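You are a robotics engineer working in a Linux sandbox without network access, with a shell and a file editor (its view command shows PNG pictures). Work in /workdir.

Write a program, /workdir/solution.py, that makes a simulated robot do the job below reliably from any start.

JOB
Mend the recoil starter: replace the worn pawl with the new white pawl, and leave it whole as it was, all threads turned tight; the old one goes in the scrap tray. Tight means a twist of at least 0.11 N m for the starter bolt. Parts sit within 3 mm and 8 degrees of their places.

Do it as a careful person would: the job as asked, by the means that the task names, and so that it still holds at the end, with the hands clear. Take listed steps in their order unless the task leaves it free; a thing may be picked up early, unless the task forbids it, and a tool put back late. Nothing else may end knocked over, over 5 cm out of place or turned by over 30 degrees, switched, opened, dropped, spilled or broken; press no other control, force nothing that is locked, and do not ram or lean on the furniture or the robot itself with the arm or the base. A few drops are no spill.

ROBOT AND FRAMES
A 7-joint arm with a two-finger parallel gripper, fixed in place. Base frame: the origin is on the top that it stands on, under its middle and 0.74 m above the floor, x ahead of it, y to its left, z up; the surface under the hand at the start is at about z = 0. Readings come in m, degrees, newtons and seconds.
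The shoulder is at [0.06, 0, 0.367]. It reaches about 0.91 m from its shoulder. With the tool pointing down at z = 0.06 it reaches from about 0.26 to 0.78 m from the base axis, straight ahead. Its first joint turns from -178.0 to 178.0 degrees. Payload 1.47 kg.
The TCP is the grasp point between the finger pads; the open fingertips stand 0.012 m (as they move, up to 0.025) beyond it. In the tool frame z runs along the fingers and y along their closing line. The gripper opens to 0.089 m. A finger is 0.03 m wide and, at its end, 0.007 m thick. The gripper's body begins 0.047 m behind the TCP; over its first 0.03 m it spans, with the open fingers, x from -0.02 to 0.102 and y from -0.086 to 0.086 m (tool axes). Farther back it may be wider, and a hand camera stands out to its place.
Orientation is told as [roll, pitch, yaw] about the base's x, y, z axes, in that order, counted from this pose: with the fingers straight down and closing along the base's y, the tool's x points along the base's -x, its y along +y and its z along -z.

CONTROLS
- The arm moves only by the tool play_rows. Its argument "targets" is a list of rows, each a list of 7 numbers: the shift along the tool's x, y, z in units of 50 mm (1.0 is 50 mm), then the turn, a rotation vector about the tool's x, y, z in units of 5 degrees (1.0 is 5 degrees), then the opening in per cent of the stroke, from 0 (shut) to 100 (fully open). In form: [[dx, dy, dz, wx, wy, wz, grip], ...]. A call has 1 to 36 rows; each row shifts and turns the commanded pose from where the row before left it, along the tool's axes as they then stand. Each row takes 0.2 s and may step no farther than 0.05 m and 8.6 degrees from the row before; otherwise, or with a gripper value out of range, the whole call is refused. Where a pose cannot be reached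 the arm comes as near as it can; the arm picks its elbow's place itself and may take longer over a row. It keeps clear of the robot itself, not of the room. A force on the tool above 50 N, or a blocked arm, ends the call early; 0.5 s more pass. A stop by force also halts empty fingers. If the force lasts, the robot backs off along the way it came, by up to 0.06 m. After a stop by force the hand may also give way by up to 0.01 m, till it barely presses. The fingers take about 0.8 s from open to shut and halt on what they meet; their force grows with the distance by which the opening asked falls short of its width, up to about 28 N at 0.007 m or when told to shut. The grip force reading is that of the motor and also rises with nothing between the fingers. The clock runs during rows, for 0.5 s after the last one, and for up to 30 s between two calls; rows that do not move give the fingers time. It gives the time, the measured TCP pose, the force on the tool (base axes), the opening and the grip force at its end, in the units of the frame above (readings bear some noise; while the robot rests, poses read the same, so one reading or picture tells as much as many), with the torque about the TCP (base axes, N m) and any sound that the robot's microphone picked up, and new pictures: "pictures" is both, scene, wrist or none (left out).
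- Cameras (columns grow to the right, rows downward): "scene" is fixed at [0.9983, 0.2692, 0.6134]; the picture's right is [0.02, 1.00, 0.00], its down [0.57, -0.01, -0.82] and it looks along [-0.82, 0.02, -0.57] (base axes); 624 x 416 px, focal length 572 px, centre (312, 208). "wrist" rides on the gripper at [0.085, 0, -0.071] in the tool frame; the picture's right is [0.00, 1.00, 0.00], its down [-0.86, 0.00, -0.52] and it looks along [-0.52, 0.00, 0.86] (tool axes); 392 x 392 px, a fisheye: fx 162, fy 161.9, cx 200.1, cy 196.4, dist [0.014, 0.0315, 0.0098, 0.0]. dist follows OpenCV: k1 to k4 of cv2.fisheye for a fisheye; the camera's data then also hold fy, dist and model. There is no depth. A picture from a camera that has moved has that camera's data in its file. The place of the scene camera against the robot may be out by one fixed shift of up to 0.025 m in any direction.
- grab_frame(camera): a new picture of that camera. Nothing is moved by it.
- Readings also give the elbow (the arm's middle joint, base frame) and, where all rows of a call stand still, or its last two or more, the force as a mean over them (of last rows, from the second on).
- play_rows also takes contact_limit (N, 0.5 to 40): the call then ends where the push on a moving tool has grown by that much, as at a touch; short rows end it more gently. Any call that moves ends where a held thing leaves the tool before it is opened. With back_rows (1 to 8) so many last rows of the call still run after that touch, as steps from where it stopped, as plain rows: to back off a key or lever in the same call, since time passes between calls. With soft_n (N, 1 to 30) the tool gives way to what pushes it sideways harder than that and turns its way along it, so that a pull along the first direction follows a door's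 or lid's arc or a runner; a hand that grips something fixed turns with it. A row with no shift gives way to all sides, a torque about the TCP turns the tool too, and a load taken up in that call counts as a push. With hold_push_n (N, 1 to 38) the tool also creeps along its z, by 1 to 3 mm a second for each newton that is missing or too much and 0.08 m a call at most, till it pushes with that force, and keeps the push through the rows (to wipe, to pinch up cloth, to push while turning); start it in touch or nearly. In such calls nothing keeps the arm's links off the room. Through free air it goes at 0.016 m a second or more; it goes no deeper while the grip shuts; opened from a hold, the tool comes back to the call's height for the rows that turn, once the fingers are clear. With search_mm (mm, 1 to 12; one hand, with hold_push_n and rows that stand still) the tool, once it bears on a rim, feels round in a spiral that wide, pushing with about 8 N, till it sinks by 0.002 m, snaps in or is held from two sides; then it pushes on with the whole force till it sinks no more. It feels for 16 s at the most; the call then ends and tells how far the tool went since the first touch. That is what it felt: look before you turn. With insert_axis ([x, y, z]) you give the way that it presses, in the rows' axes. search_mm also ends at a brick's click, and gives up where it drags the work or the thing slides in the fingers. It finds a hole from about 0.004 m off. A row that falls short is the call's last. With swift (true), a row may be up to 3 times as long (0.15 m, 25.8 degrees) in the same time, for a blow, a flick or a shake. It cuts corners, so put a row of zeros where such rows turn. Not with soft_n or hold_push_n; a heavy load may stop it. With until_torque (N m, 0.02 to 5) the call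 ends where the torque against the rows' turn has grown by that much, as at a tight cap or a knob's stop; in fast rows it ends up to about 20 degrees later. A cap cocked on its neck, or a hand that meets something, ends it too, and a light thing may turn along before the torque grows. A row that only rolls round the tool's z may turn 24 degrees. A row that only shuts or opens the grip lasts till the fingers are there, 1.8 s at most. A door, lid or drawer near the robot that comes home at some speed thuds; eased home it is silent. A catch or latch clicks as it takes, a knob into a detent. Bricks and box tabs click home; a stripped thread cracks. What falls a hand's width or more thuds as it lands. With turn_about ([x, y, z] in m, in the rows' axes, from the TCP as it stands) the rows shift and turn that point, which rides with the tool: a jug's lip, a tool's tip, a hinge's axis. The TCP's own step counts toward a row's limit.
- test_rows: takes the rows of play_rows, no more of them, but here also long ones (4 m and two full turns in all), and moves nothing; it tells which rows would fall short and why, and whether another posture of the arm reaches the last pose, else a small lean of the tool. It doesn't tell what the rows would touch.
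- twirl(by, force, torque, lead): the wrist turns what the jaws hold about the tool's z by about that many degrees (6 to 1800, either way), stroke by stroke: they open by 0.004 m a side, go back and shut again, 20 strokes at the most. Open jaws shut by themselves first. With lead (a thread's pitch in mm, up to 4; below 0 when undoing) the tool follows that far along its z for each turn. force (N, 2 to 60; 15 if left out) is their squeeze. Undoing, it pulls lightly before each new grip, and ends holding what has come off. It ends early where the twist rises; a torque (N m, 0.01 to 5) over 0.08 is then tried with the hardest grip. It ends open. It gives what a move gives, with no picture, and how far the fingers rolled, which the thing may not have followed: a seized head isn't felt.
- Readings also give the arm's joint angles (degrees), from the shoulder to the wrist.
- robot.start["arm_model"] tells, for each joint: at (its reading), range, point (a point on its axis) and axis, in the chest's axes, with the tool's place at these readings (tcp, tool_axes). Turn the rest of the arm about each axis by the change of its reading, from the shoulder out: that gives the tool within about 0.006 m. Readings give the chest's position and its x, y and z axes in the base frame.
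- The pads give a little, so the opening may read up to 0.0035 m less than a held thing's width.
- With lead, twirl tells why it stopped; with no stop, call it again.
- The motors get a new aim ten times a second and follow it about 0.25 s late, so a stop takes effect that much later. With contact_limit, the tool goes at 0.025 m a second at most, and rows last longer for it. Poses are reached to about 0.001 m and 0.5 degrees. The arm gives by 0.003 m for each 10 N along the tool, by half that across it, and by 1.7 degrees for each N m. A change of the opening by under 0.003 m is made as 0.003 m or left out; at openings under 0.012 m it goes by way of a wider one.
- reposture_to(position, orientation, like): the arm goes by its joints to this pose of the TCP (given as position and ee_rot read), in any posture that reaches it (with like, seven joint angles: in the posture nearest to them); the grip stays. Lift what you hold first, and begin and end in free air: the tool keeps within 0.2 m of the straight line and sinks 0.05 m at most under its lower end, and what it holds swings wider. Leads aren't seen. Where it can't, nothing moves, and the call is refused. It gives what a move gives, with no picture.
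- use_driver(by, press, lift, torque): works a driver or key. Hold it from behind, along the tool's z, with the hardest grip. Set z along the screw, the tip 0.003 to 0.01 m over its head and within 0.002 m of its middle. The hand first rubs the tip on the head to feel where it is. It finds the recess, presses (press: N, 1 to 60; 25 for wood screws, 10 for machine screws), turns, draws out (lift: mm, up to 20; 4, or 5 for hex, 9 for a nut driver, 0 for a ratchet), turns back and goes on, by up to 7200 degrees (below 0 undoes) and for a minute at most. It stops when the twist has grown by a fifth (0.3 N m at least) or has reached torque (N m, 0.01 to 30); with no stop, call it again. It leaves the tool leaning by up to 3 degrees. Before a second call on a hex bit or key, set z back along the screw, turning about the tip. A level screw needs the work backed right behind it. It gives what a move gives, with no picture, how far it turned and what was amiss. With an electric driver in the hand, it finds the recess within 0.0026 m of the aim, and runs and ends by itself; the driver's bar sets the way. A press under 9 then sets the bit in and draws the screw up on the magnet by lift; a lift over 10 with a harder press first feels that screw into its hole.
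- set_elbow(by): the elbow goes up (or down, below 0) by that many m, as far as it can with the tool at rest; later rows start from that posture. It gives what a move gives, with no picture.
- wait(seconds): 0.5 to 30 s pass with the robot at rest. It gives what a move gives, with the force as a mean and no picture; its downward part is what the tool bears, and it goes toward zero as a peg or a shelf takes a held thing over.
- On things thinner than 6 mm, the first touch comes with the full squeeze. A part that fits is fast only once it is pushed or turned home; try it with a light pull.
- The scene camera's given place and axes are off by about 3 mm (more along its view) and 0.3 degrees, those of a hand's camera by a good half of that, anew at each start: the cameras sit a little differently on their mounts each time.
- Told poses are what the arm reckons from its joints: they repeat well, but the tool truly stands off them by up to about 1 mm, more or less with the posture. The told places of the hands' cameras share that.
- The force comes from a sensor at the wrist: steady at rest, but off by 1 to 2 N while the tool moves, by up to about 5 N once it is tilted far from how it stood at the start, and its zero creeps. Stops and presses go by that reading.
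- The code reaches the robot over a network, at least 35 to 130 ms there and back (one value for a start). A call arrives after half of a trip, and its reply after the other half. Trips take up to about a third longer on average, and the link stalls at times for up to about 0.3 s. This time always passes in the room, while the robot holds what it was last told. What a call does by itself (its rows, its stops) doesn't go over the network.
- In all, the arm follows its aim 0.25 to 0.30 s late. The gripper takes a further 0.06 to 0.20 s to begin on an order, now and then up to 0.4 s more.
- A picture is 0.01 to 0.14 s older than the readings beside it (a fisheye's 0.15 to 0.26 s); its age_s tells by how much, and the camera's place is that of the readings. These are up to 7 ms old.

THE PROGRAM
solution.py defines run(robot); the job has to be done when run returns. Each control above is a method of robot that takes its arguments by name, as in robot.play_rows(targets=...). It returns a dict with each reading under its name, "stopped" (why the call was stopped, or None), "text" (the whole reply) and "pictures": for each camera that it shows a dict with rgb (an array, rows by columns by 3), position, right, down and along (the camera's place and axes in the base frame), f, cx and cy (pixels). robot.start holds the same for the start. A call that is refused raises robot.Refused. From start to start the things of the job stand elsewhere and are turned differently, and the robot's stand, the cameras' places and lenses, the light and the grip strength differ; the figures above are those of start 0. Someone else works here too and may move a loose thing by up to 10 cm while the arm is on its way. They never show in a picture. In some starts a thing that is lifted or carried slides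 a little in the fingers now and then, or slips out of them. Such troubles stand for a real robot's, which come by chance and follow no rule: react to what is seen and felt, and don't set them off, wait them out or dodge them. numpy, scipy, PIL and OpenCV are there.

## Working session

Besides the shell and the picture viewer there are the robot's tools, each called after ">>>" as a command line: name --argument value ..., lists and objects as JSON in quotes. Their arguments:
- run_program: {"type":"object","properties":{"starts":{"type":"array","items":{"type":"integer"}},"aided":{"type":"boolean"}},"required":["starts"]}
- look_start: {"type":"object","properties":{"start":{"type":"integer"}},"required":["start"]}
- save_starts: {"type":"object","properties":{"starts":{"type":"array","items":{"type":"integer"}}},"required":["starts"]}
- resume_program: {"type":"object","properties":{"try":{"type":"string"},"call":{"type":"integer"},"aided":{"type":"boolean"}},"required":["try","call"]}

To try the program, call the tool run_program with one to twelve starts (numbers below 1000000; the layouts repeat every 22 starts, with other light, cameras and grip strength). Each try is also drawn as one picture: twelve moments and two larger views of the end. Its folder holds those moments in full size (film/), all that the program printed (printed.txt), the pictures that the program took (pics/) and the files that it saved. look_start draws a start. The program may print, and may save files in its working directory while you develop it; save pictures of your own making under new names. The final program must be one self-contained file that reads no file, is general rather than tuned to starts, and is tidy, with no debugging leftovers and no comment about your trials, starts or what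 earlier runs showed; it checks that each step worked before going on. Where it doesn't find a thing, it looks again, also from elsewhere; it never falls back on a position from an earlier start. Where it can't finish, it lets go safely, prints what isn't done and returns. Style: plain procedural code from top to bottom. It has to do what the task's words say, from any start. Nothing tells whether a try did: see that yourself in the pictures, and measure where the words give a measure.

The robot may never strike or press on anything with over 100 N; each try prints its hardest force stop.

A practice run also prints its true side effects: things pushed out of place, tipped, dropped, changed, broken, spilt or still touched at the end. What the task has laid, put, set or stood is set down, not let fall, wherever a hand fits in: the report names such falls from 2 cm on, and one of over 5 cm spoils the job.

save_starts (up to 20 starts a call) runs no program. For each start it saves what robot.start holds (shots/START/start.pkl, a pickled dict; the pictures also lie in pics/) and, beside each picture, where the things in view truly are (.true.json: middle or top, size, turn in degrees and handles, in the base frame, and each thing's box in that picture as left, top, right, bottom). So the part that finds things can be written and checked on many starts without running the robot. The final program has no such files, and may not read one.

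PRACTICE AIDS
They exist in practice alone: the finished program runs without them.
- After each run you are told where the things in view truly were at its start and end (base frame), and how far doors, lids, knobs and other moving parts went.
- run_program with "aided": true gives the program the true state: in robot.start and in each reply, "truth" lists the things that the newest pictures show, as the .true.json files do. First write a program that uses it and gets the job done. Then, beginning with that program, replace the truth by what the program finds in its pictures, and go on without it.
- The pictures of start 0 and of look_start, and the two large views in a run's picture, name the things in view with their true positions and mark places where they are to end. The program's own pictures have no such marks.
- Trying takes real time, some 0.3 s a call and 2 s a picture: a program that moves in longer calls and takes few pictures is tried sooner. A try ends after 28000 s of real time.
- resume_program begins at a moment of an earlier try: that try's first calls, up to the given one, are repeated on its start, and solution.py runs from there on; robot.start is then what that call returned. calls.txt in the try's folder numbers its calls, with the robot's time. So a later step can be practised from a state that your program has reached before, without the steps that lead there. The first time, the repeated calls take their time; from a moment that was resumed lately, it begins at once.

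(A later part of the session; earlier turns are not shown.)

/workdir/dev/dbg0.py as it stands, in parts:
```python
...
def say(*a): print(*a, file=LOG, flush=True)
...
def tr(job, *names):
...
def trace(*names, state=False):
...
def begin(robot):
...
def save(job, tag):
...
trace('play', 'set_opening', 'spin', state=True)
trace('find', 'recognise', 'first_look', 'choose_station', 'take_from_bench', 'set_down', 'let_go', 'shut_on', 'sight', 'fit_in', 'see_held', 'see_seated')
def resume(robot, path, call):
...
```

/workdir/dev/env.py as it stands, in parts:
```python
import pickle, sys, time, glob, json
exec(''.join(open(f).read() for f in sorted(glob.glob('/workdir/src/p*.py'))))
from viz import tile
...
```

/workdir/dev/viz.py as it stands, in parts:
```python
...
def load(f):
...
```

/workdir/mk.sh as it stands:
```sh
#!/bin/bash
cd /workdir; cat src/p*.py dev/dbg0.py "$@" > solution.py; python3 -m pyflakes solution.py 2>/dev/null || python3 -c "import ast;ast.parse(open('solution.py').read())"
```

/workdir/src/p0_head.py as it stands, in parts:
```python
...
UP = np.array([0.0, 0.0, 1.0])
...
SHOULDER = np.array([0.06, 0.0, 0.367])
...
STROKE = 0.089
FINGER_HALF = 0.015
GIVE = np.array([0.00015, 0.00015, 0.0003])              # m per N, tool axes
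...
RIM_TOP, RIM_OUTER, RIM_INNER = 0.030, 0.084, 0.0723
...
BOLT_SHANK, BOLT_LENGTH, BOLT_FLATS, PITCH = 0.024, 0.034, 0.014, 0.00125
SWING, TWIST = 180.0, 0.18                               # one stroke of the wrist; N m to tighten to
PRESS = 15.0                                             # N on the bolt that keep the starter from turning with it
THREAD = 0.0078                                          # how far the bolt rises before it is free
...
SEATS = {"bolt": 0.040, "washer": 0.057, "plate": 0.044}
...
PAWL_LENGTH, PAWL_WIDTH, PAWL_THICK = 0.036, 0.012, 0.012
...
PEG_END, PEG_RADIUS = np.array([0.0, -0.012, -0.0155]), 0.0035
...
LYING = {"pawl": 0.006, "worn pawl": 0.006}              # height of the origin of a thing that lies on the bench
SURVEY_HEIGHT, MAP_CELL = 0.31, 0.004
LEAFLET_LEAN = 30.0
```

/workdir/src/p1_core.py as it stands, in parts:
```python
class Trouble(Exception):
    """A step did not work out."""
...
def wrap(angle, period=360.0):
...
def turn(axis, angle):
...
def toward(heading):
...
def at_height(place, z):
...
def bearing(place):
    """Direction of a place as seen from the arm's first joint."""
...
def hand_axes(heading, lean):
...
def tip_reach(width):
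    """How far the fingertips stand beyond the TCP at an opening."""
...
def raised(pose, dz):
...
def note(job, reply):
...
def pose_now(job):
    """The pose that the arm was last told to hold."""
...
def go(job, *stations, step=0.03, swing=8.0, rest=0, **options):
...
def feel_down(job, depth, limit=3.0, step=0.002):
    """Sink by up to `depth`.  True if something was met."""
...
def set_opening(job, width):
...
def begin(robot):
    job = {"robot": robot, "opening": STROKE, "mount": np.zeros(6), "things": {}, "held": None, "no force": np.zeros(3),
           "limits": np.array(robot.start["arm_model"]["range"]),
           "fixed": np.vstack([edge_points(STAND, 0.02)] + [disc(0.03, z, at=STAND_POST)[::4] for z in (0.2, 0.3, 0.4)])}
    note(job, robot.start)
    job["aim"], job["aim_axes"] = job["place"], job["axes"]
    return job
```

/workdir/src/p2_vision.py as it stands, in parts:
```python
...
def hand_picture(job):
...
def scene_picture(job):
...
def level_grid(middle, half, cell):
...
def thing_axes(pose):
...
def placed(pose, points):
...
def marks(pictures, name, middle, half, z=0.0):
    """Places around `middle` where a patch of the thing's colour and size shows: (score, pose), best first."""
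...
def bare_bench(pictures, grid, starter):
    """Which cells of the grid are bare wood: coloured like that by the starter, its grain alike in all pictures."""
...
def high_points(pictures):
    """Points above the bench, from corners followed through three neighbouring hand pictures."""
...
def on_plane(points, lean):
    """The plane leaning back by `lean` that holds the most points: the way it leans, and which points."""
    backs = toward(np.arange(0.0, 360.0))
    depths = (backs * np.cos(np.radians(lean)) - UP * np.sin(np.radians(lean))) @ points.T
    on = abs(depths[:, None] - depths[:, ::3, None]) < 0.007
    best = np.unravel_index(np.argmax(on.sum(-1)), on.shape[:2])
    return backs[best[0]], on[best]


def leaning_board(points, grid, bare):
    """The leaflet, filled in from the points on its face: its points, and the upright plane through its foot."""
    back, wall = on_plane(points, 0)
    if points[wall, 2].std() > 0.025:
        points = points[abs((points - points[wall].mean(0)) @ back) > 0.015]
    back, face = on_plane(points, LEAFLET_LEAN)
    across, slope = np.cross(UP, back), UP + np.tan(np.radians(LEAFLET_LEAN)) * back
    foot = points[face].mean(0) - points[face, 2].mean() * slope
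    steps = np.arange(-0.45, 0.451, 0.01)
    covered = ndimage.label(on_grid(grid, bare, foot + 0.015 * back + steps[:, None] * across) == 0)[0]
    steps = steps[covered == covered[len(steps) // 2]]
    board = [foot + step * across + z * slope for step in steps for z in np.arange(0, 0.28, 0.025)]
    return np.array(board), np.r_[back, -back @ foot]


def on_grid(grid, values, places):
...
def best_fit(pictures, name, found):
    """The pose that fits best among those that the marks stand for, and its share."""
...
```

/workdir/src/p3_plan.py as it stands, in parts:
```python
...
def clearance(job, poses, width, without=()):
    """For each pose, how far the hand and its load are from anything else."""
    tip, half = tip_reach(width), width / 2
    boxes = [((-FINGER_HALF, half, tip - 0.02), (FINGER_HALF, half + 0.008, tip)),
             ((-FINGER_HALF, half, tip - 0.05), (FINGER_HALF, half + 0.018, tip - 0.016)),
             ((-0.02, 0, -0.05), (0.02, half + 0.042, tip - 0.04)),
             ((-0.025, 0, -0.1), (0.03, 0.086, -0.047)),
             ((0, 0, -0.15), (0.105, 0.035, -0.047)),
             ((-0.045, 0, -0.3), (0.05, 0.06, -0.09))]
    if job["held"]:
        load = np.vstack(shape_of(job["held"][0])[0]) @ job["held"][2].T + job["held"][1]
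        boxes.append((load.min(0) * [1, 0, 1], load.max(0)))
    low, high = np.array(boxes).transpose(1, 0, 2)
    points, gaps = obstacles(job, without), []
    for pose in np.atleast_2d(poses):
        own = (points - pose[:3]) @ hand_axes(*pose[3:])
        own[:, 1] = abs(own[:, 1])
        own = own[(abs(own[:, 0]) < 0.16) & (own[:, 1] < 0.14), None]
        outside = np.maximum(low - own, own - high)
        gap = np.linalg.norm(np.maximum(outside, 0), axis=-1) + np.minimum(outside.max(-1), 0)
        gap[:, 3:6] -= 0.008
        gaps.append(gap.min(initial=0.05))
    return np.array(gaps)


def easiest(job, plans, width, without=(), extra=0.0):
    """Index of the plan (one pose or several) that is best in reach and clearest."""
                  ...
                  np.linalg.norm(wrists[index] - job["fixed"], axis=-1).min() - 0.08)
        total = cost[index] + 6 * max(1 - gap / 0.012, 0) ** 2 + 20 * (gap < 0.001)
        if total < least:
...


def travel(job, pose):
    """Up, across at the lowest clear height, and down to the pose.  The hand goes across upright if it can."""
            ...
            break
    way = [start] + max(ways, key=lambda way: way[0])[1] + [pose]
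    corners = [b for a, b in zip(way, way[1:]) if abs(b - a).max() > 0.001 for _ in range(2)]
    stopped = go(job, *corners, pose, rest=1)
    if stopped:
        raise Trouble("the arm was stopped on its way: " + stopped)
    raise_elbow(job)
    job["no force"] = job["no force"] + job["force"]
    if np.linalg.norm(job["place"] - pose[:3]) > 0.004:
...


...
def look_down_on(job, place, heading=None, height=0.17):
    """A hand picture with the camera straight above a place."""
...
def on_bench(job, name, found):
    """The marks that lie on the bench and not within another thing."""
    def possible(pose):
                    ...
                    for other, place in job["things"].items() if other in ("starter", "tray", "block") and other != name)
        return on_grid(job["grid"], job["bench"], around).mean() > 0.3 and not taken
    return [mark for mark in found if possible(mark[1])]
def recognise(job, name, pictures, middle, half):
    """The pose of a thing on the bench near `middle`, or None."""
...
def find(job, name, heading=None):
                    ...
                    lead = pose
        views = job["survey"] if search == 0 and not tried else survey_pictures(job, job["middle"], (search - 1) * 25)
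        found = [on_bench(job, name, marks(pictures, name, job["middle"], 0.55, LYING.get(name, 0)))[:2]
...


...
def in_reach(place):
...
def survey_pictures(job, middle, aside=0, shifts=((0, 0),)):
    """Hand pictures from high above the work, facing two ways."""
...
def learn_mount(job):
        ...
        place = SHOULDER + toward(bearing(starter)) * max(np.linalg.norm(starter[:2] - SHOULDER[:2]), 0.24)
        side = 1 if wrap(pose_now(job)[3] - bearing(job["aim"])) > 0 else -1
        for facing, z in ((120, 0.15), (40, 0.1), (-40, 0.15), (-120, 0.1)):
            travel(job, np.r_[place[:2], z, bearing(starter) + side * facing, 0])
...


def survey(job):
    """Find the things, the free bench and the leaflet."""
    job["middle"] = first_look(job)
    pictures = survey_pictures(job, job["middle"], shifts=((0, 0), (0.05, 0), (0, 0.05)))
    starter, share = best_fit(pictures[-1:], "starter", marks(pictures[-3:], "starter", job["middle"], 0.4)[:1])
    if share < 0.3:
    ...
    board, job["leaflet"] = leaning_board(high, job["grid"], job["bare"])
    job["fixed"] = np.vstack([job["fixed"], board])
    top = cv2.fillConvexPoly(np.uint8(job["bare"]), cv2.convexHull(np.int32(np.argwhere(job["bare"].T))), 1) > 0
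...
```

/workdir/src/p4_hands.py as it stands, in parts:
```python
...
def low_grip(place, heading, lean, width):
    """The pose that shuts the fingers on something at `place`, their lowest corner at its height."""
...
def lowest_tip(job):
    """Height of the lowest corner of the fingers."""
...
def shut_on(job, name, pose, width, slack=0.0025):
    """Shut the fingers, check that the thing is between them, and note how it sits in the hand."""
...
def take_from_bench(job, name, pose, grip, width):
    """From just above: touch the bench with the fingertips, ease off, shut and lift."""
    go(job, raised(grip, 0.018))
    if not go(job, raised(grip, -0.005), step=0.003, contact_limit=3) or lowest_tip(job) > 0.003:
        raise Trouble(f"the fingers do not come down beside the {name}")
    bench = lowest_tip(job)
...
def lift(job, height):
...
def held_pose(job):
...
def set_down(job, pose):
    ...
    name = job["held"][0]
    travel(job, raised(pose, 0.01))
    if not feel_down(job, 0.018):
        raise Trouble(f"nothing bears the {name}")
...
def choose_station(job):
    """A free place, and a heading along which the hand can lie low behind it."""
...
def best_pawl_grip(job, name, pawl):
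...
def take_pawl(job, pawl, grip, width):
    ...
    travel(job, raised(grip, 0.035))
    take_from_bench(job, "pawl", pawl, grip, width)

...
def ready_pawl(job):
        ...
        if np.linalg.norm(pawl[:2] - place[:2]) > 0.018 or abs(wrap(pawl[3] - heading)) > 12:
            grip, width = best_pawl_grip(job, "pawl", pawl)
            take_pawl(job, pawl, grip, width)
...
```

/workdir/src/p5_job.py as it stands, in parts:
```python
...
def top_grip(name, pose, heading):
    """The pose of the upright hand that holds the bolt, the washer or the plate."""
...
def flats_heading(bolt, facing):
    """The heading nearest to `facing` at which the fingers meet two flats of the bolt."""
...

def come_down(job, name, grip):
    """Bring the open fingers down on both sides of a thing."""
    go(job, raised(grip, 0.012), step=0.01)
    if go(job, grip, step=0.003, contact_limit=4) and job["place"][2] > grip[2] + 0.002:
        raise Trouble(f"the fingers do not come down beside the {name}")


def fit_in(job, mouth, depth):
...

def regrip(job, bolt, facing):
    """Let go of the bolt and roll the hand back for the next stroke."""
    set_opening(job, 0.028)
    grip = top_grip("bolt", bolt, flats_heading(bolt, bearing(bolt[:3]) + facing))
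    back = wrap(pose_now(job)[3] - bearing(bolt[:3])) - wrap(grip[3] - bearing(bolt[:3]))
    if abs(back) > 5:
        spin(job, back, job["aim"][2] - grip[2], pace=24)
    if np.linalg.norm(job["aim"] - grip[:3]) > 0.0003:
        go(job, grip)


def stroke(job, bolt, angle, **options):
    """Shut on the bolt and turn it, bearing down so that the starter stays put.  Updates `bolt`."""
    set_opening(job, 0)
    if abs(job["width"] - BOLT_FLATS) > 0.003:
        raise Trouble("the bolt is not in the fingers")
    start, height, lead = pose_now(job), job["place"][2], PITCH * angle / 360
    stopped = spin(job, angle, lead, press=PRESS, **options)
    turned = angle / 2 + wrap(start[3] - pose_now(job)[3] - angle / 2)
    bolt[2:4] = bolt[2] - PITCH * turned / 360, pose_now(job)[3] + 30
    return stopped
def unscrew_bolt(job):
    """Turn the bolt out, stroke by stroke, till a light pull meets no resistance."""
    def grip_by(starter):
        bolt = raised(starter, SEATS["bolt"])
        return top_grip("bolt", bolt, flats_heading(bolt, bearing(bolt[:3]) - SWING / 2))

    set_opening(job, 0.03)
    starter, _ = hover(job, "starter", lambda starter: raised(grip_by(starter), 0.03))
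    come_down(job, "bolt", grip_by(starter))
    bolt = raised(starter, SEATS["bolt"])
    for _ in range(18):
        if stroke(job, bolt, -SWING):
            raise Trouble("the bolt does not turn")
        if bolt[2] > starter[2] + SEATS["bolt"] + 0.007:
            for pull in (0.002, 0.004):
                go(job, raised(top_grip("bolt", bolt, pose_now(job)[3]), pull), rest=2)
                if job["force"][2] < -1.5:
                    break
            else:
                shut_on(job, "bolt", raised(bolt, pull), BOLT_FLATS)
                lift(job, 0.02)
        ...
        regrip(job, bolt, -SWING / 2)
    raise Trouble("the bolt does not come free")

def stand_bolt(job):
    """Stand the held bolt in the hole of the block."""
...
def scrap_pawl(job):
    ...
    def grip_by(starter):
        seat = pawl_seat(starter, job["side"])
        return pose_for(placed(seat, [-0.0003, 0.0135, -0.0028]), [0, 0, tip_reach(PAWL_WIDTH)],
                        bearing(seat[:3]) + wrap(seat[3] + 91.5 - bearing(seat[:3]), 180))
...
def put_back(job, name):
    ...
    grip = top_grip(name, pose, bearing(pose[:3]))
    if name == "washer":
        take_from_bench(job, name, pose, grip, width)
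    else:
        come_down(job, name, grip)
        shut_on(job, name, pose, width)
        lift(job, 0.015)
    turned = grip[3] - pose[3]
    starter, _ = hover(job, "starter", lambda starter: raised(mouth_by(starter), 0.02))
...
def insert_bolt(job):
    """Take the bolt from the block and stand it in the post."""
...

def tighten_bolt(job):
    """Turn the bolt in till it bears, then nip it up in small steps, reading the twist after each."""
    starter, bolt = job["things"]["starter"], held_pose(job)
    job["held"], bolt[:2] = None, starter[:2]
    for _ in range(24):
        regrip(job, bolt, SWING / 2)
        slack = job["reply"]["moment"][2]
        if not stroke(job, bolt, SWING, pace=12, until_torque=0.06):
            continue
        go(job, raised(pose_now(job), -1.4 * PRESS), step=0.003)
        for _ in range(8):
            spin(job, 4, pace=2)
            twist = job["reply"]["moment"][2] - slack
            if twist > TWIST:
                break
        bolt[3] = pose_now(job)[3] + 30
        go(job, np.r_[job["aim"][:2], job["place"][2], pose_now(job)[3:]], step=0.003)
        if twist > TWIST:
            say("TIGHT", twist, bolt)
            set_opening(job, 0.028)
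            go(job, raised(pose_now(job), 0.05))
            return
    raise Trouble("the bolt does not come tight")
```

View /workdir/pics/t13.png

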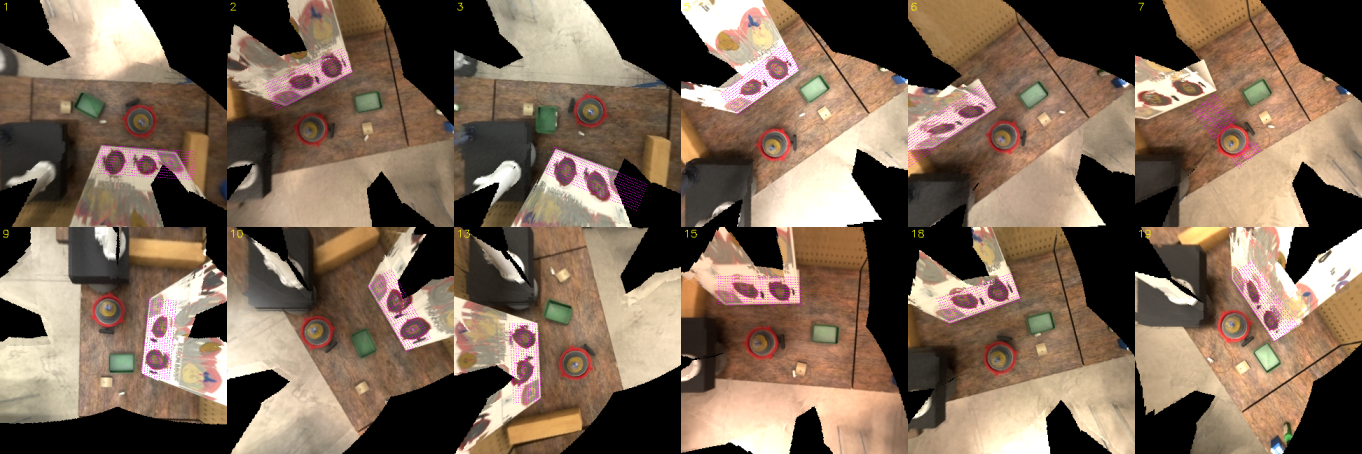

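```bash
cd /workdir && cat > dev/ed.py <<'E'
H,C,V,P,A,J,R=['/workdir/src/'+x for x in ('p0_head.py','p1_core.py','p2_vision.py','p3_plan.py','p4_hands.py','p5_job.py','p6_run.py')]
import re
def sub(f,a,b):
    s=open(f).read(); assert s.count(a)==1,(f,a,s.count(a)); open(f,'w').write(s.replace(a,b))
def fn(f,name,text):
    """replace a whole top-level function (text may hold several, or be empty)"""
    s=open(f).read(); m=re.search(r'^def %s\(.*?(?=^\n\n\S|\Z)'%name,s,re.S|re.M); assert m,name
    text=text.strip('\n')
    open(f,'w').write(s[:m.start()]+text+'\n'+s[m.end():] if text else s[:m.start()-2]+s[m.end():])
E
cat > /tmp/x.py <<'E'
exec(open('/workdir/dev/ed.py').read())
fn(V,'leaning_board','''
def leaflet_face(points, starter):
    """Those of the high points that lie on the leaflet, not on the wall behind it, and the way it leans."""
    points = points[np.linalg.norm(points[:, :2] - starter[:2], axis=1) > RIM_OUTER]
    back, wall = on_plane(points, 0)
    if wall.sum() > 15 and points[wall, 2].std() > 0.025:
        points = points[abs((points - points[wall].mean(0)) @ back) > 0.015]
    back, face = on_plane(points, LEAFLET_LEAN)
    return points[face], back


def leaning_board(face, back, grid, bare):
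    """The leaflet, filled in from the points on its face: its points, and the upright plane through its foot."""
    across, slope = np.cross(UP, back), UP + np.tan(np.radians(LEAFLET_LEAN)) * back
    foot = face.mean(0) - face[:, 2].mean() * slope
    steps = np.arange(-0.45, 0.451, 0.01)
    covered = ndimage.label(on_grid(grid, bare, foot + 0.015 * back + steps[:, None] * across) == 0)[0]
    steps = steps[covered == covered[len(steps) // 2]]
    board = [foot + step * across + z * slope for step in steps for z in np.arange(0, 0.28, 0.025)]
    return np.array(board), np.r_[back, -back @ foot]
''')
sub(V,'''    backs = toward(np.arange(0.0, 360.0))
''','''    backs = toward(np.arange(0.0, 360.0))
    if len(points) == 0:
        return backs[0], np.zeros(0, bool)
''')
fn(P,'survey_pictures','''
def high_pictures(job, facing, shifts=((0, 0),)):
    """Hand pictures from high above the work."""
    middle = job["middle"]
    place = SHOULDER + toward(bearing(middle)) * np.clip(np.linalg.norm(middle[:2] - SHOULDER[:2]), 0.35, 0.55)
    pictures = []
    for shift in shifts:
        travel(job, np.r_[place[:2] + shift, SURVEY_HEIGHT, bearing(middle) + facing, 0])
        pictures.append(hand_picture(job))
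    return pictures


def wound(job):
    """To which side the wrist is wound: 1 or -1."""
    return 1 if wrap(pose_now(job)[3] - bearing(job["aim"])) > 0 else -1
''')
sub(P,'''        side = 1 if wrap(pose_now(job)[3] - bearing(job["aim"])) > 0 else -1
''','''        side = wound(job)
''')
s=open(P).read(); a=s.index('    pictures = survey_pictures(job, job["middle"], shifts'); b=s.index('    job["fixed"] = np.vstack([job["fixed"], board])')
s=s[:a]+'''    pictures, high, side = [], np.zeros((0, 3)), wound(job)
    for facing in (45, -45, -120, 120, 0):
        pictures += high_pictures(job, side * facing, ((0, 0), (0.05, 0), (0, 0.05)))
        high = np.vstack([high, high_points(pictures[-3:])])
        starter, share = best_fit(pictures[::3], "starter", marks(pictures, "starter", job["middle"], 0.4)[:1])
        face, back = leaflet_face(high, starter) if share > 0.15 else ([], None)
        if facing != 45 and len(face) > 40:
            break
    if len(face) < 12:
        raise Trouble("the starter and its leaflet are not to be seen")
    job["grid"] = level_grid(at_height(job["middle"], 0), 0.65, MAP_CELL)
    job["bare"] = bare_bench(pictures, job["grid"], starter)
    board, job["leaflet"] = leaning_board(face, back, job["grid"], job["bare"])
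'''+s[b:]
open(P,'w').write(s)
sub(P,"best_fit(pictures[::3], \"starter\", marks(pictures, \"starter\", job[\"middle\"], 0.4)[:1])","best_fit(pictures[-1:], \"starter\", marks(pictures[-3:], \"starter\", job[\"middle\"], 0.4)[:1])")
sub(P,"if share > 0.15 else","if share > 0.3 else")
fn(P,'find','''
def look_for(job, name, lead, heading):
    """Look down on the place of a lead, then on the thing itself if it lies off to one side.  Gives its pose or None."""
    pose = None
    for _ in range(3):
        picture = look_down_on(job, lead, heading, {"starter": 0.21, "tray": 0.24}.get(name, 0.17))
        pose = recognise(job, name, [picture], lead, 0.14)
        if pose is None:
            break
        job["things"][name] = pose
        if np.linalg.norm(pose[:2] - lead[:2]) < 0.02:
            break
        lead = pose
    return pose


def find(job, name, heading=None):
    """Look at a thing from above: where it last was, else wherever something like it shows."""
    leads = [job["things"][name]] if name in job["things"] else []
    for aside in (0, 60, -60, None):
        for index, lead in enumerate(leads):
            if all(np.linalg.norm(lead[:2] - other[:2]) > 0.04 for other in leads[:index]) and in_reach(lead):
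                pose = look_for(job, name, lead, heading)
                if pose is not None:
                    return pose
        if aside is None:
            raise Trouble(f"the {name} is not to be seen")
        views = job["survey"]
        if leads or aside:
            views = [high_pictures(job, facing)[0] for facing in aside + wound(job) * np.array([45, -45])]
            heading = bearing(job["middle"]) - 1.5 * aside
        found = [on_bench(job, name, marks(pictures, name, job["middle"], 0.55, LYING.get(name, 0)))[:2]
                 for pictures in (views, [scene_picture(job)])]
        leads = [pose for _, pose in sorted(found[0] + found[1], key=lambda mark: -mark[0])]
''')
sub(P,'''        return on_grid(job["grid"], job["bench"], around).mean() > 0.3 and not taken''','''        bench = on_grid(job["grid"], job["bench"], np.vstack([pose[:3], around]))
        return bench[0] and bench.mean() > 0.3 and not taken''')
s=open(P).read(); a=s.index('    way = [start] + max(ways'); b=s.index('    if stopped:\n        raise Trouble("the arm was stopped')
s=s[:a]+'''    way = [start] + max(ways, key=lambda way: way[0])[1]
    way.append(np.r_[pose[:2], np.clip(OVER_ALL, pose[2], way[-1][2]), pose[3:]])
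    corners = [b for a, b in zip(way, way[1:]) if abs(b - a).max() > 0.001 for _ in range(2)]
    stopped = go(job, *corners, way[-1], rest=1)
    if not stopped and way[-1][2] > pose[2]:
        stopped = go(job, pose, step=0.005, contact_limit=8)
'''+s[b:]
open(P,'w').write(s)
sub(H,"LEAFLET_LEAN = 30.0\n","OVER_ALL = 0.105                                         # below this height the hand comes down slowly\nLEAFLET_LEAN = 30.0\n")
fn(C,'spin','''
def spin(job, angle, sink=0.0, pace=20.0, **options):
    """Roll the upright hand clockwise, sinking a little on the way.  Returns why it stopped early, or None."""
    count = int(np.ceil(abs(angle) / pace))
    rows = [[0, 0, sink / count / 0.05, 0, 0, angle / count / 5, 100 * job["opening"] / STROKE]] * count
    stopped = note(job, job["robot"].play_rows(targets=rows, **options))["stopped"]
    job["aim"] = job["place"] if stopped else job["aim"] - sink * UP
    if stopped:
        turned = Rotation.from_matrix(job["aim_axes"].T @ job["axes"]).as_rotvec(degrees=True)[2]
        angle = angle / 2 + wrap(turned - angle / 2)
    job["aim_axes"] = job["aim_axes"] @ turn("z", angle)
    return stopped


def bear_down(job, push):
    """Shift the aim slowly till the hand pushes down with about that force."""
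    for _ in range(3):
        missing = push - job["force"][2]
        if abs(missing) > 2.5:
            go(job, raised(pose_now(job), -GIVE[2] * missing), step=0.0004 if missing > 0 else 0.001, rest=3)
''')
fn(J,'regrip','''
def regrip(job, bolt, facing):
    """Let go of the bolt, roll the hand back for the next stroke and shut on the head again."""
    set_opening(job, 0.028)
    grip = top_grip("bolt", bolt, flats_heading(bolt, bearing(bolt[:3]) + facing))
    back = wrap(pose_now(job)[3] - bearing(bolt[:3])) - wrap(grip[3] - bearing(bolt[:3]))
    if abs(back) > 1:
        spin(job, back, pace=24)
    if abs(job["place"][2] - job["aim"][2]) > 0.0009:
        job["aim"] = at_height(job["aim"], job["place"][2])
    if np.linalg.norm(job["aim"] - grip[:3]) > 0.0005:
        go(job, grip, step=0.001, contact_limit=4)
    set_opening(job, 0)
    if abs(job["width"] - BOLT_FLATS) > 0.003:
        raise Trouble("the bolt is not in the fingers")
''')
fn(J,'stroke','''
def stroke(job, bolt, angle, **options):
    """Turn the held bolt clockwise, following its thread.  Updates `bolt`; returns why it stopped early, or None."""
    start = pose_now(job)[3]
    stopped = spin(job, angle, PITCH * angle / 360, **options)
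    turned = angle / 2 + wrap(start - pose_now(job)[3] - angle / 2)
    bolt[2:4] = max(bolt[2] - PITCH * turned / 360, job["things"]["starter"][2] + SEATS["bolt"]), pose_now(job)[3] + 30
    return stopped
''')
s=open(J).read(); a=s.index('    bolt = raised(starter, SEATS["bolt"])\n    for _ in range(18)'); b=s.index('    raise Trouble("the bolt does not come free")')
s=s[:a]+'''    bolt = raised(starter, SEATS["bolt"])
    for count in range(26):
        regrip(job, bolt, -SWING / 2)
        if count == 0:
            bear_down(job, PRESS)
            stroke(job, bolt, -60, pace=6)
            bear_down(job, 0)
        if stroke(job, bolt, 60 * (count == 0) - SWING):
            raise Trouble("the bolt does not turn")
        if bolt[2] > starter[2] + SEATS["bolt"] + THREAD:
            grip = pose_now(job)
            if not go(job, raised(grip, 0.005), step=0.0007, contact_limit=2.5) and job["force"][2] > -2:
                shut_on(job, "bolt", raised(bolt, 0.005), BOLT_FLATS)
                lift(job, 0.015)
                return
            go(job, grip, step=0.0007)
'''+s[b:]
open(J,'w').write(s)
fn(J,'tighten_bolt','''
def tighten_bolt(job):
    """Turn the bolt in till it bears, then nip it up in small steps, reading the twist after each."""
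    starter = job["things"]["starter"]
    bolt = np.r_[starter[:3] + (SEATS["bolt"] + THREAD) * UP, held_pose(job)[3], 0]
    job["held"] = None
    for _ in range(26):
        regrip(job, bolt, SWING / 2)
        slack, near = job["reply"]["moment"][2], bolt[2] < starter[2] + SEATS["bolt"] + 0.0025
        if not stroke(job, bolt, SWING, pace=5 if near else 15, until_torque=0.05):
            continue
        bear_down(job, PRESS)
        for _ in range(8):
            stroke(job, bolt, 4, pace=2)
            twist = job["reply"]["moment"][2] - slack
            if twist > TWIST:
                break
        stroke(job, bolt, -2, pace=2)
        bear_down(job, 0)
        if twist > TWIST:
            set_opening(job, 0.028)
            go(job, raised(pose_now(job), 0.05))
            return
    raise Trouble("the bolt does not come tight")
''')
fn(J,'come_down','''
def come_down(job, name, grip):
    """Bring the open fingers down on both sides of a thing."""
    go(job, np.r_[grip[:2], job["aim"][2], grip[3:]])
    if go(job, grip, step=0.004, contact_limit=4) and job["place"][2] > grip[2] + 0.002:
        raise Trouble(f"the fingers do not come down beside the {name}")
''')
sub(J,"[-0.0003, 0.0135, -0.0028]","[-0.0003, 0.0135, -0.0027]")
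sub(A,'''    go(job, raised(grip, 0.018))
    if not go(job, raised(grip, -0.005), step=0.003, contact_limit=3) or lowest_tip(job) > 0.003:
''','''    if not go(job, raised(grip, -0.005), step=0.004, contact_limit=3) or lowest_tip(job) > 0.003:
''')
sub(A,'''    travel(job, raised(pose, 0.01))
    if not feel_down(job, 0.018):''','''    travel(job, raised(pose, 0.012))
    if not feel_down(job, 0.02):''')
E
python3 /tmp/x.py; grep -n "^def \|^# ---" src/p4_hands.py; sed -n '/^def tighten/,$p' src/p5_job.py | tail -5
```

```text
3:# ---------------------------------------------------------------- taking and putting
5:def low_grip(place, heading, lean, width):
12:def lowest_tip(job):
17:def shut_on(job, name, pose, width, slack=0.0025):
26:def take_from_bench(job, name, pose, grip, width):
36:def lift(job, height):
42:def carrying(job, place, heading, lean=0.0):
47:def held_pose(job):
54:def let_go(job, rise=0.025, spare=0.012):
63:def set_down(job, pose):
72:# ---------------------------------------------------------------- turning the new pawl over
74:def choose_station(job):
90:def pawl_grips(pawl):
105:def best_pawl_grip(job, name, pawl):
111:def take_pawl(job, pawl, grip, width):
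117:def flat_grip(pawl):
123:def ready_pawl(job):
        if twist > TWIST:
            set_opening(job, 0.028)
            go(job, raised(pose_now(job), 0.05))
            return
    raise Trouble("the bolt does not come tight")
```

```bash
cd /workdir && cat > /tmp/x.py <<'E'
exec(open('/workdir/dev/ed.py').read())
s=open(J).read(); m=re.search(r'^def come_down\(.*?(?=^\n\n\S|\Z)',s,re.S|re.M); cd=m.group(0); fn(J,'come_down','')
fn(A,'shut_on',cd+'''

def shut_on(job, name, pose, width, slack=0.0025):
    """Shut the fingers, check that the thing is between them, and note how it sits in the hand."""
    set_opening(job, 0)
    if abs(job["width"] - width) > slack:
        raise Trouble(f"the {name} is not in the fingers")
    point = (pose[:3] - job["place"]) @ job["axes"]
    point[1] *= abs(point[1]) > 0.003
    job["things"].pop(name, None)
    job["held"] = [name, point, job["axes"].T @ thing_axes(pose)]
''')
fn(A,'take_from_bench','''
def take(job, name, pose, grip, width):
    """From just above: come down, shut and lift.  For a grip at the very bench, touch that first and ease off."""
    axes = hand_axes(*grip[3:])
    if lowest_tip(grip, axes, width) > 0.002:
        come_down(job, name, grip)
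    else:
        met = go(job, raised(grip, -0.005), step=0.004, contact_limit=3)
        bench = lowest_tip(job["place"], job["axes"], job["width"])
        if not met or bench > 0.003:
            raise Trouble(f"the fingers do not come down beside the {name}")
        pose = raised(pose, bench)
        go(job, raised(pose_now(job), 0.001 + (tip_reach(job["width"]) - tip_reach(width)) * axes[2, 2]))
    shut_on(job, name, pose, width)
    lift(job, 0.015)
''')
fn(A,'lowest_tip','''
def lowest_tip(place, axes, width):
    """Height of the lowest corner of the fingers."""
    return place[2] + tip_reach(width) * axes[2, 2] - FINGER_HALF * abs(axes[2, 0])
''')
fn(A,'pawl_grips','''
def pawl_grips(pawl):
    """Ways to take a lying pawl from above: (pose of the hand, width, how much less it is liked)."""
    peg_up, foot = pawl[4] == 180, pawl[:3] - LYING["pawl"] * UP
    holds = [(foot, (0, 180), PAWL_LENGTH, 2.0),
             (foot + (-0.004 if peg_up else 0.009) * toward(pawl[3] + 90), (90, 270), PAWL_WIDTH, 0.0)]
    if peg_up:
        holds.append((placed(pawl, PEG_END * [1, 1, 0.5]), range(0, 360, 30), 2 * PEG_RADIUS, 1.5))
    ways = [(lean, 0) for lean in (0, -15, 15, -28, 28, 40)] + [(0, shift) for shift in (-0.012, -0.006, 0.006, 0.012)]
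    return [(low_grip(place + shift * toward(pawl[3] + facing), pawl[3] + facing, lean, width), width,
             dislike + abs(lean) / 30 + 100 * abs(shift))
            for place, facings, width, dislike in holds for facing in facings
            for lean, shift in (ways if peg_up or width == PAWL_LENGTH else ways[:1])]
''')
fn(A,'best_pawl_grip','''
def best_grip(job, name, grips):
    """The clearest of the grips; one that was tried before is liked less."""
    poses, widths, extra = (np.array(column) for column in zip(*grips))
    for tried in job["tried"]:
        extra += 8 * (np.linalg.norm((poses - tried)[:, :3], axis=1) < 0.005) * (abs(wrap(poses[:, 3] - tried[3], 180)) < 20)
    grip, width, _ = grips[easiest(job, poses, widths + 0.012, (name,), extra)]
    job["tried"].append(grip)
    return grip, width
''')
sub(A,'''best_pawl_grip(job, "pawl", pawl)''','''best_grip(job, "pawl", pawl_grips(pawl))''')
sub(A,'take_from_bench(job, "pawl"','take(job, "pawl"')
sub(J,'''    if name == "washer":
        take_from_bench(job, name, pose, grip, width)
    else:
        come_down(job, name, grip)
        shut_on(job, name, pose, width)
        lift(job, 0.015)
''','''    take(job, name, pose, grip, width)
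''')
sub(P,"boxes.append((load.min(0) * [1, 0, 1], load.max(0)))","load[:, 1] = abs(load[:, 1])\n        boxes.append((load.min(0) * [1, 0, 1], load.max(0)))")
sub(P,"+ 20 * (gap < 0.001)","+ 8000 * max(0.0015 - gap, 0)")
sub(C,'''"held": None, "no force": np.zeros(3),
''','''"held": None,
           "no force": np.zeros(3), "tried": [],
''')
E
python3 /tmp/x.py; cat > dev/t19.py <<'E'
from env import *
for s,pawl in ((18,[0.5726,0.2776,0.006,292.34,180.]),(13,[0.2001,0.0922,0.006,199.57,180.]),(15,[0.4921,-0.0867,0.006,9.84,90.])):
    job=pickle.load(open('keep/j/s%d.pkl'%s,'rb')); job['tried']=[]
    for k in range(3):
        t=time.time(); g,w=best_grip(job,'pawl',pawl_grips(np.array(pawl))); print(s,g,w,clearance(job,g,w+.012,('pawl',)),round(time.time()-t,2))
E
python3 dev/t19.py
sed -i "s/'take_from_bench'/'take'/" dev/dbg0.py
cat > dev/e13.py <<'E'
trace('hover','worn_side','come_down','park','bear_down')
def slipshots(job):
    at = job['place'].copy(); name = job['held'][0]; job['held'] = None
    go(job, raised(pose_now(job), 0.03)); set_opening(job, STROKE)
    ps = [look_down_on(job, at + d, height=.2) for d in (np.zeros(3), .06 * toward(bearing(at)), .06 * toward(bearing(at) + 90))]
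    tr(job, '')
    pickle.dump((name, at, ps, list(TRUTH), job['things']), open('slip_%d.pkl' % job['robot'].n, 'wb'))
    t = [t for t in TRUTH if (('white ' if name == 'pawl' else '') + name) in t['name']]
    print('SLIP', name, at, [(x['centre'], x['tilt']) for x in t])
def retry(job, step, *a):
    for _ in range(3):
        try: return step(job, *a)
        except Trouble as t:
            say('TROUBLE', t); print(step.__name__, str(t)[:60])
            if job['held'] and job['width'] < .003: slipshots(job)
            else:
                job['held'] = None; tr(job, ''); go(job, raised(pose_now(job), 0.03))
            if step in (bolt_out, bolt_in): break
    raise Trouble('gave up')
def bolt_out(job): unscrew_bolt(job); tr(job, 'bolt', 'recoil'); stand_bolt(job)
def bolt_in(job): insert_bolt(job); save(job, 'inserted'); tr(job, 'bolt'); tighten_bolt(job)
def run(robot):
    job = begin(robot)
    try:
        survey(job); say(job['things'], job['mount']); save(job, 'survey')
        job['station'] = choose_station(job)
        retry(job, ready_pawl); save(job, 'ready')
        retry(job, bolt_out); save(job, 'bolt'); tr(job, 'bolt', 'block')
        retry(job, take_off, 'washer'); tr(job, 'washer'); retry(job, take_off, 'plate'); save(job, 'open'); tr(job, 'plate')
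        retry(job, scrap_pawl); save(job, 'scrap'); tr(job, 'worn')
        retry(job, fit_pawl); save(job, 'fit'); tr(job, 'white', 'recoil')
        look_down_on(job, job['things']['starter'], height=0.18)
        retry(job, put_back, 'plate'); tr(job, 'plate', 'white'); retry(job, put_back, 'washer'); save(job, 'closed'); tr(job, 'washer')
        retry(job, bolt_in); tr(job, ''); print('DONE')
    except Exception as e:
        say(traceback.format_exc()); print(repr(e)[:80]); tr(job, '')
E
./mk.sh dev/e13.py
```

```text
18 [  0.58     0.2806   0.0251 382.34     0.    ] 0.012 [0.0033] 0.23
18 [  0.5744   0.2784   0.0251 382.34     0.    ] 0.012 [0.0025] 0.22
18 [  0.5689   0.2761   0.0251 382.34     0.    ] 0.012 [0.0017] 0.22
13 [  0.1963   0.1036   0.0417 379.57   -15.    ] 0.007 [0.0153] 0.04
13 [  0.1963   0.1035   0.0417 349.57   -15.    ] 0.007 [0.0177] 0.05
13 [  0.202    0.1024   0.0387 349.57     0.    ] 0.007 [0.0105] 0.1
15 [ 0.4862 -0.0877  0.0245  9.84    0.    ] 0.036 [0.0083] 0.02
15 [ 0.4803 -0.0888  0.0245  9.84    0.    ] 0.036 [0.0141] 0.02
15 [  0.4922  -0.0867   0.0275   9.84   -15.    ] 0.036 [0.0051] 0.02
```

```bash
cd /workdir && cat > /tmp/x.py <<'E'
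exec(open('/workdir/dev/ed.py').read())
sub(P,"((-FINGER_HALF, half, tip - 0.02)","((-FINGER_HALF, 0, tip - 0.02)")
sub(P,"((-FINGER_HALF, half, tip - 0.05)","((-FINGER_HALF, 0, tip - 0.05)")
E
python3 /tmp/x.py; python3 dev/t19.py; ./mk.sh dev/e13.py
```

```text
18 [  0.5661   0.2619   0.0387 472.34     0.    ] 0.007 [0.0026] 0.22
18 [  0.5661   0.2619   0.0387 472.34     0.    ] 0.007 [0.0026] 0.22
18 [  0.5661   0.2619   0.0387 472.34     0.    ] 0.007 [0.0026] 0.22
13 [  0.1963   0.1036   0.0417 379.57   -15.    ] 0.007 [0.0153] 0.04
13 [  0.1963   0.1035   0.0417 349.57   -15.    ] 0.007 [0.0177] 0.05
13 [  0.202    0.1024   0.0387 349.57     0.    ] 0.007 [0.0105] 0.11
15 [ 0.4803 -0.0888  0.0245  9.84    0.    ] 0.036 [0.0071] 0.03
15 [ 0.4862 -0.0877  0.0245  9.84    0.    ] 0.036 [0.0011] 0.03
15 [ 0.4803 -0.0888  0.0245  9.84    0.    ] 0.036 [0.0071] 0.03
```

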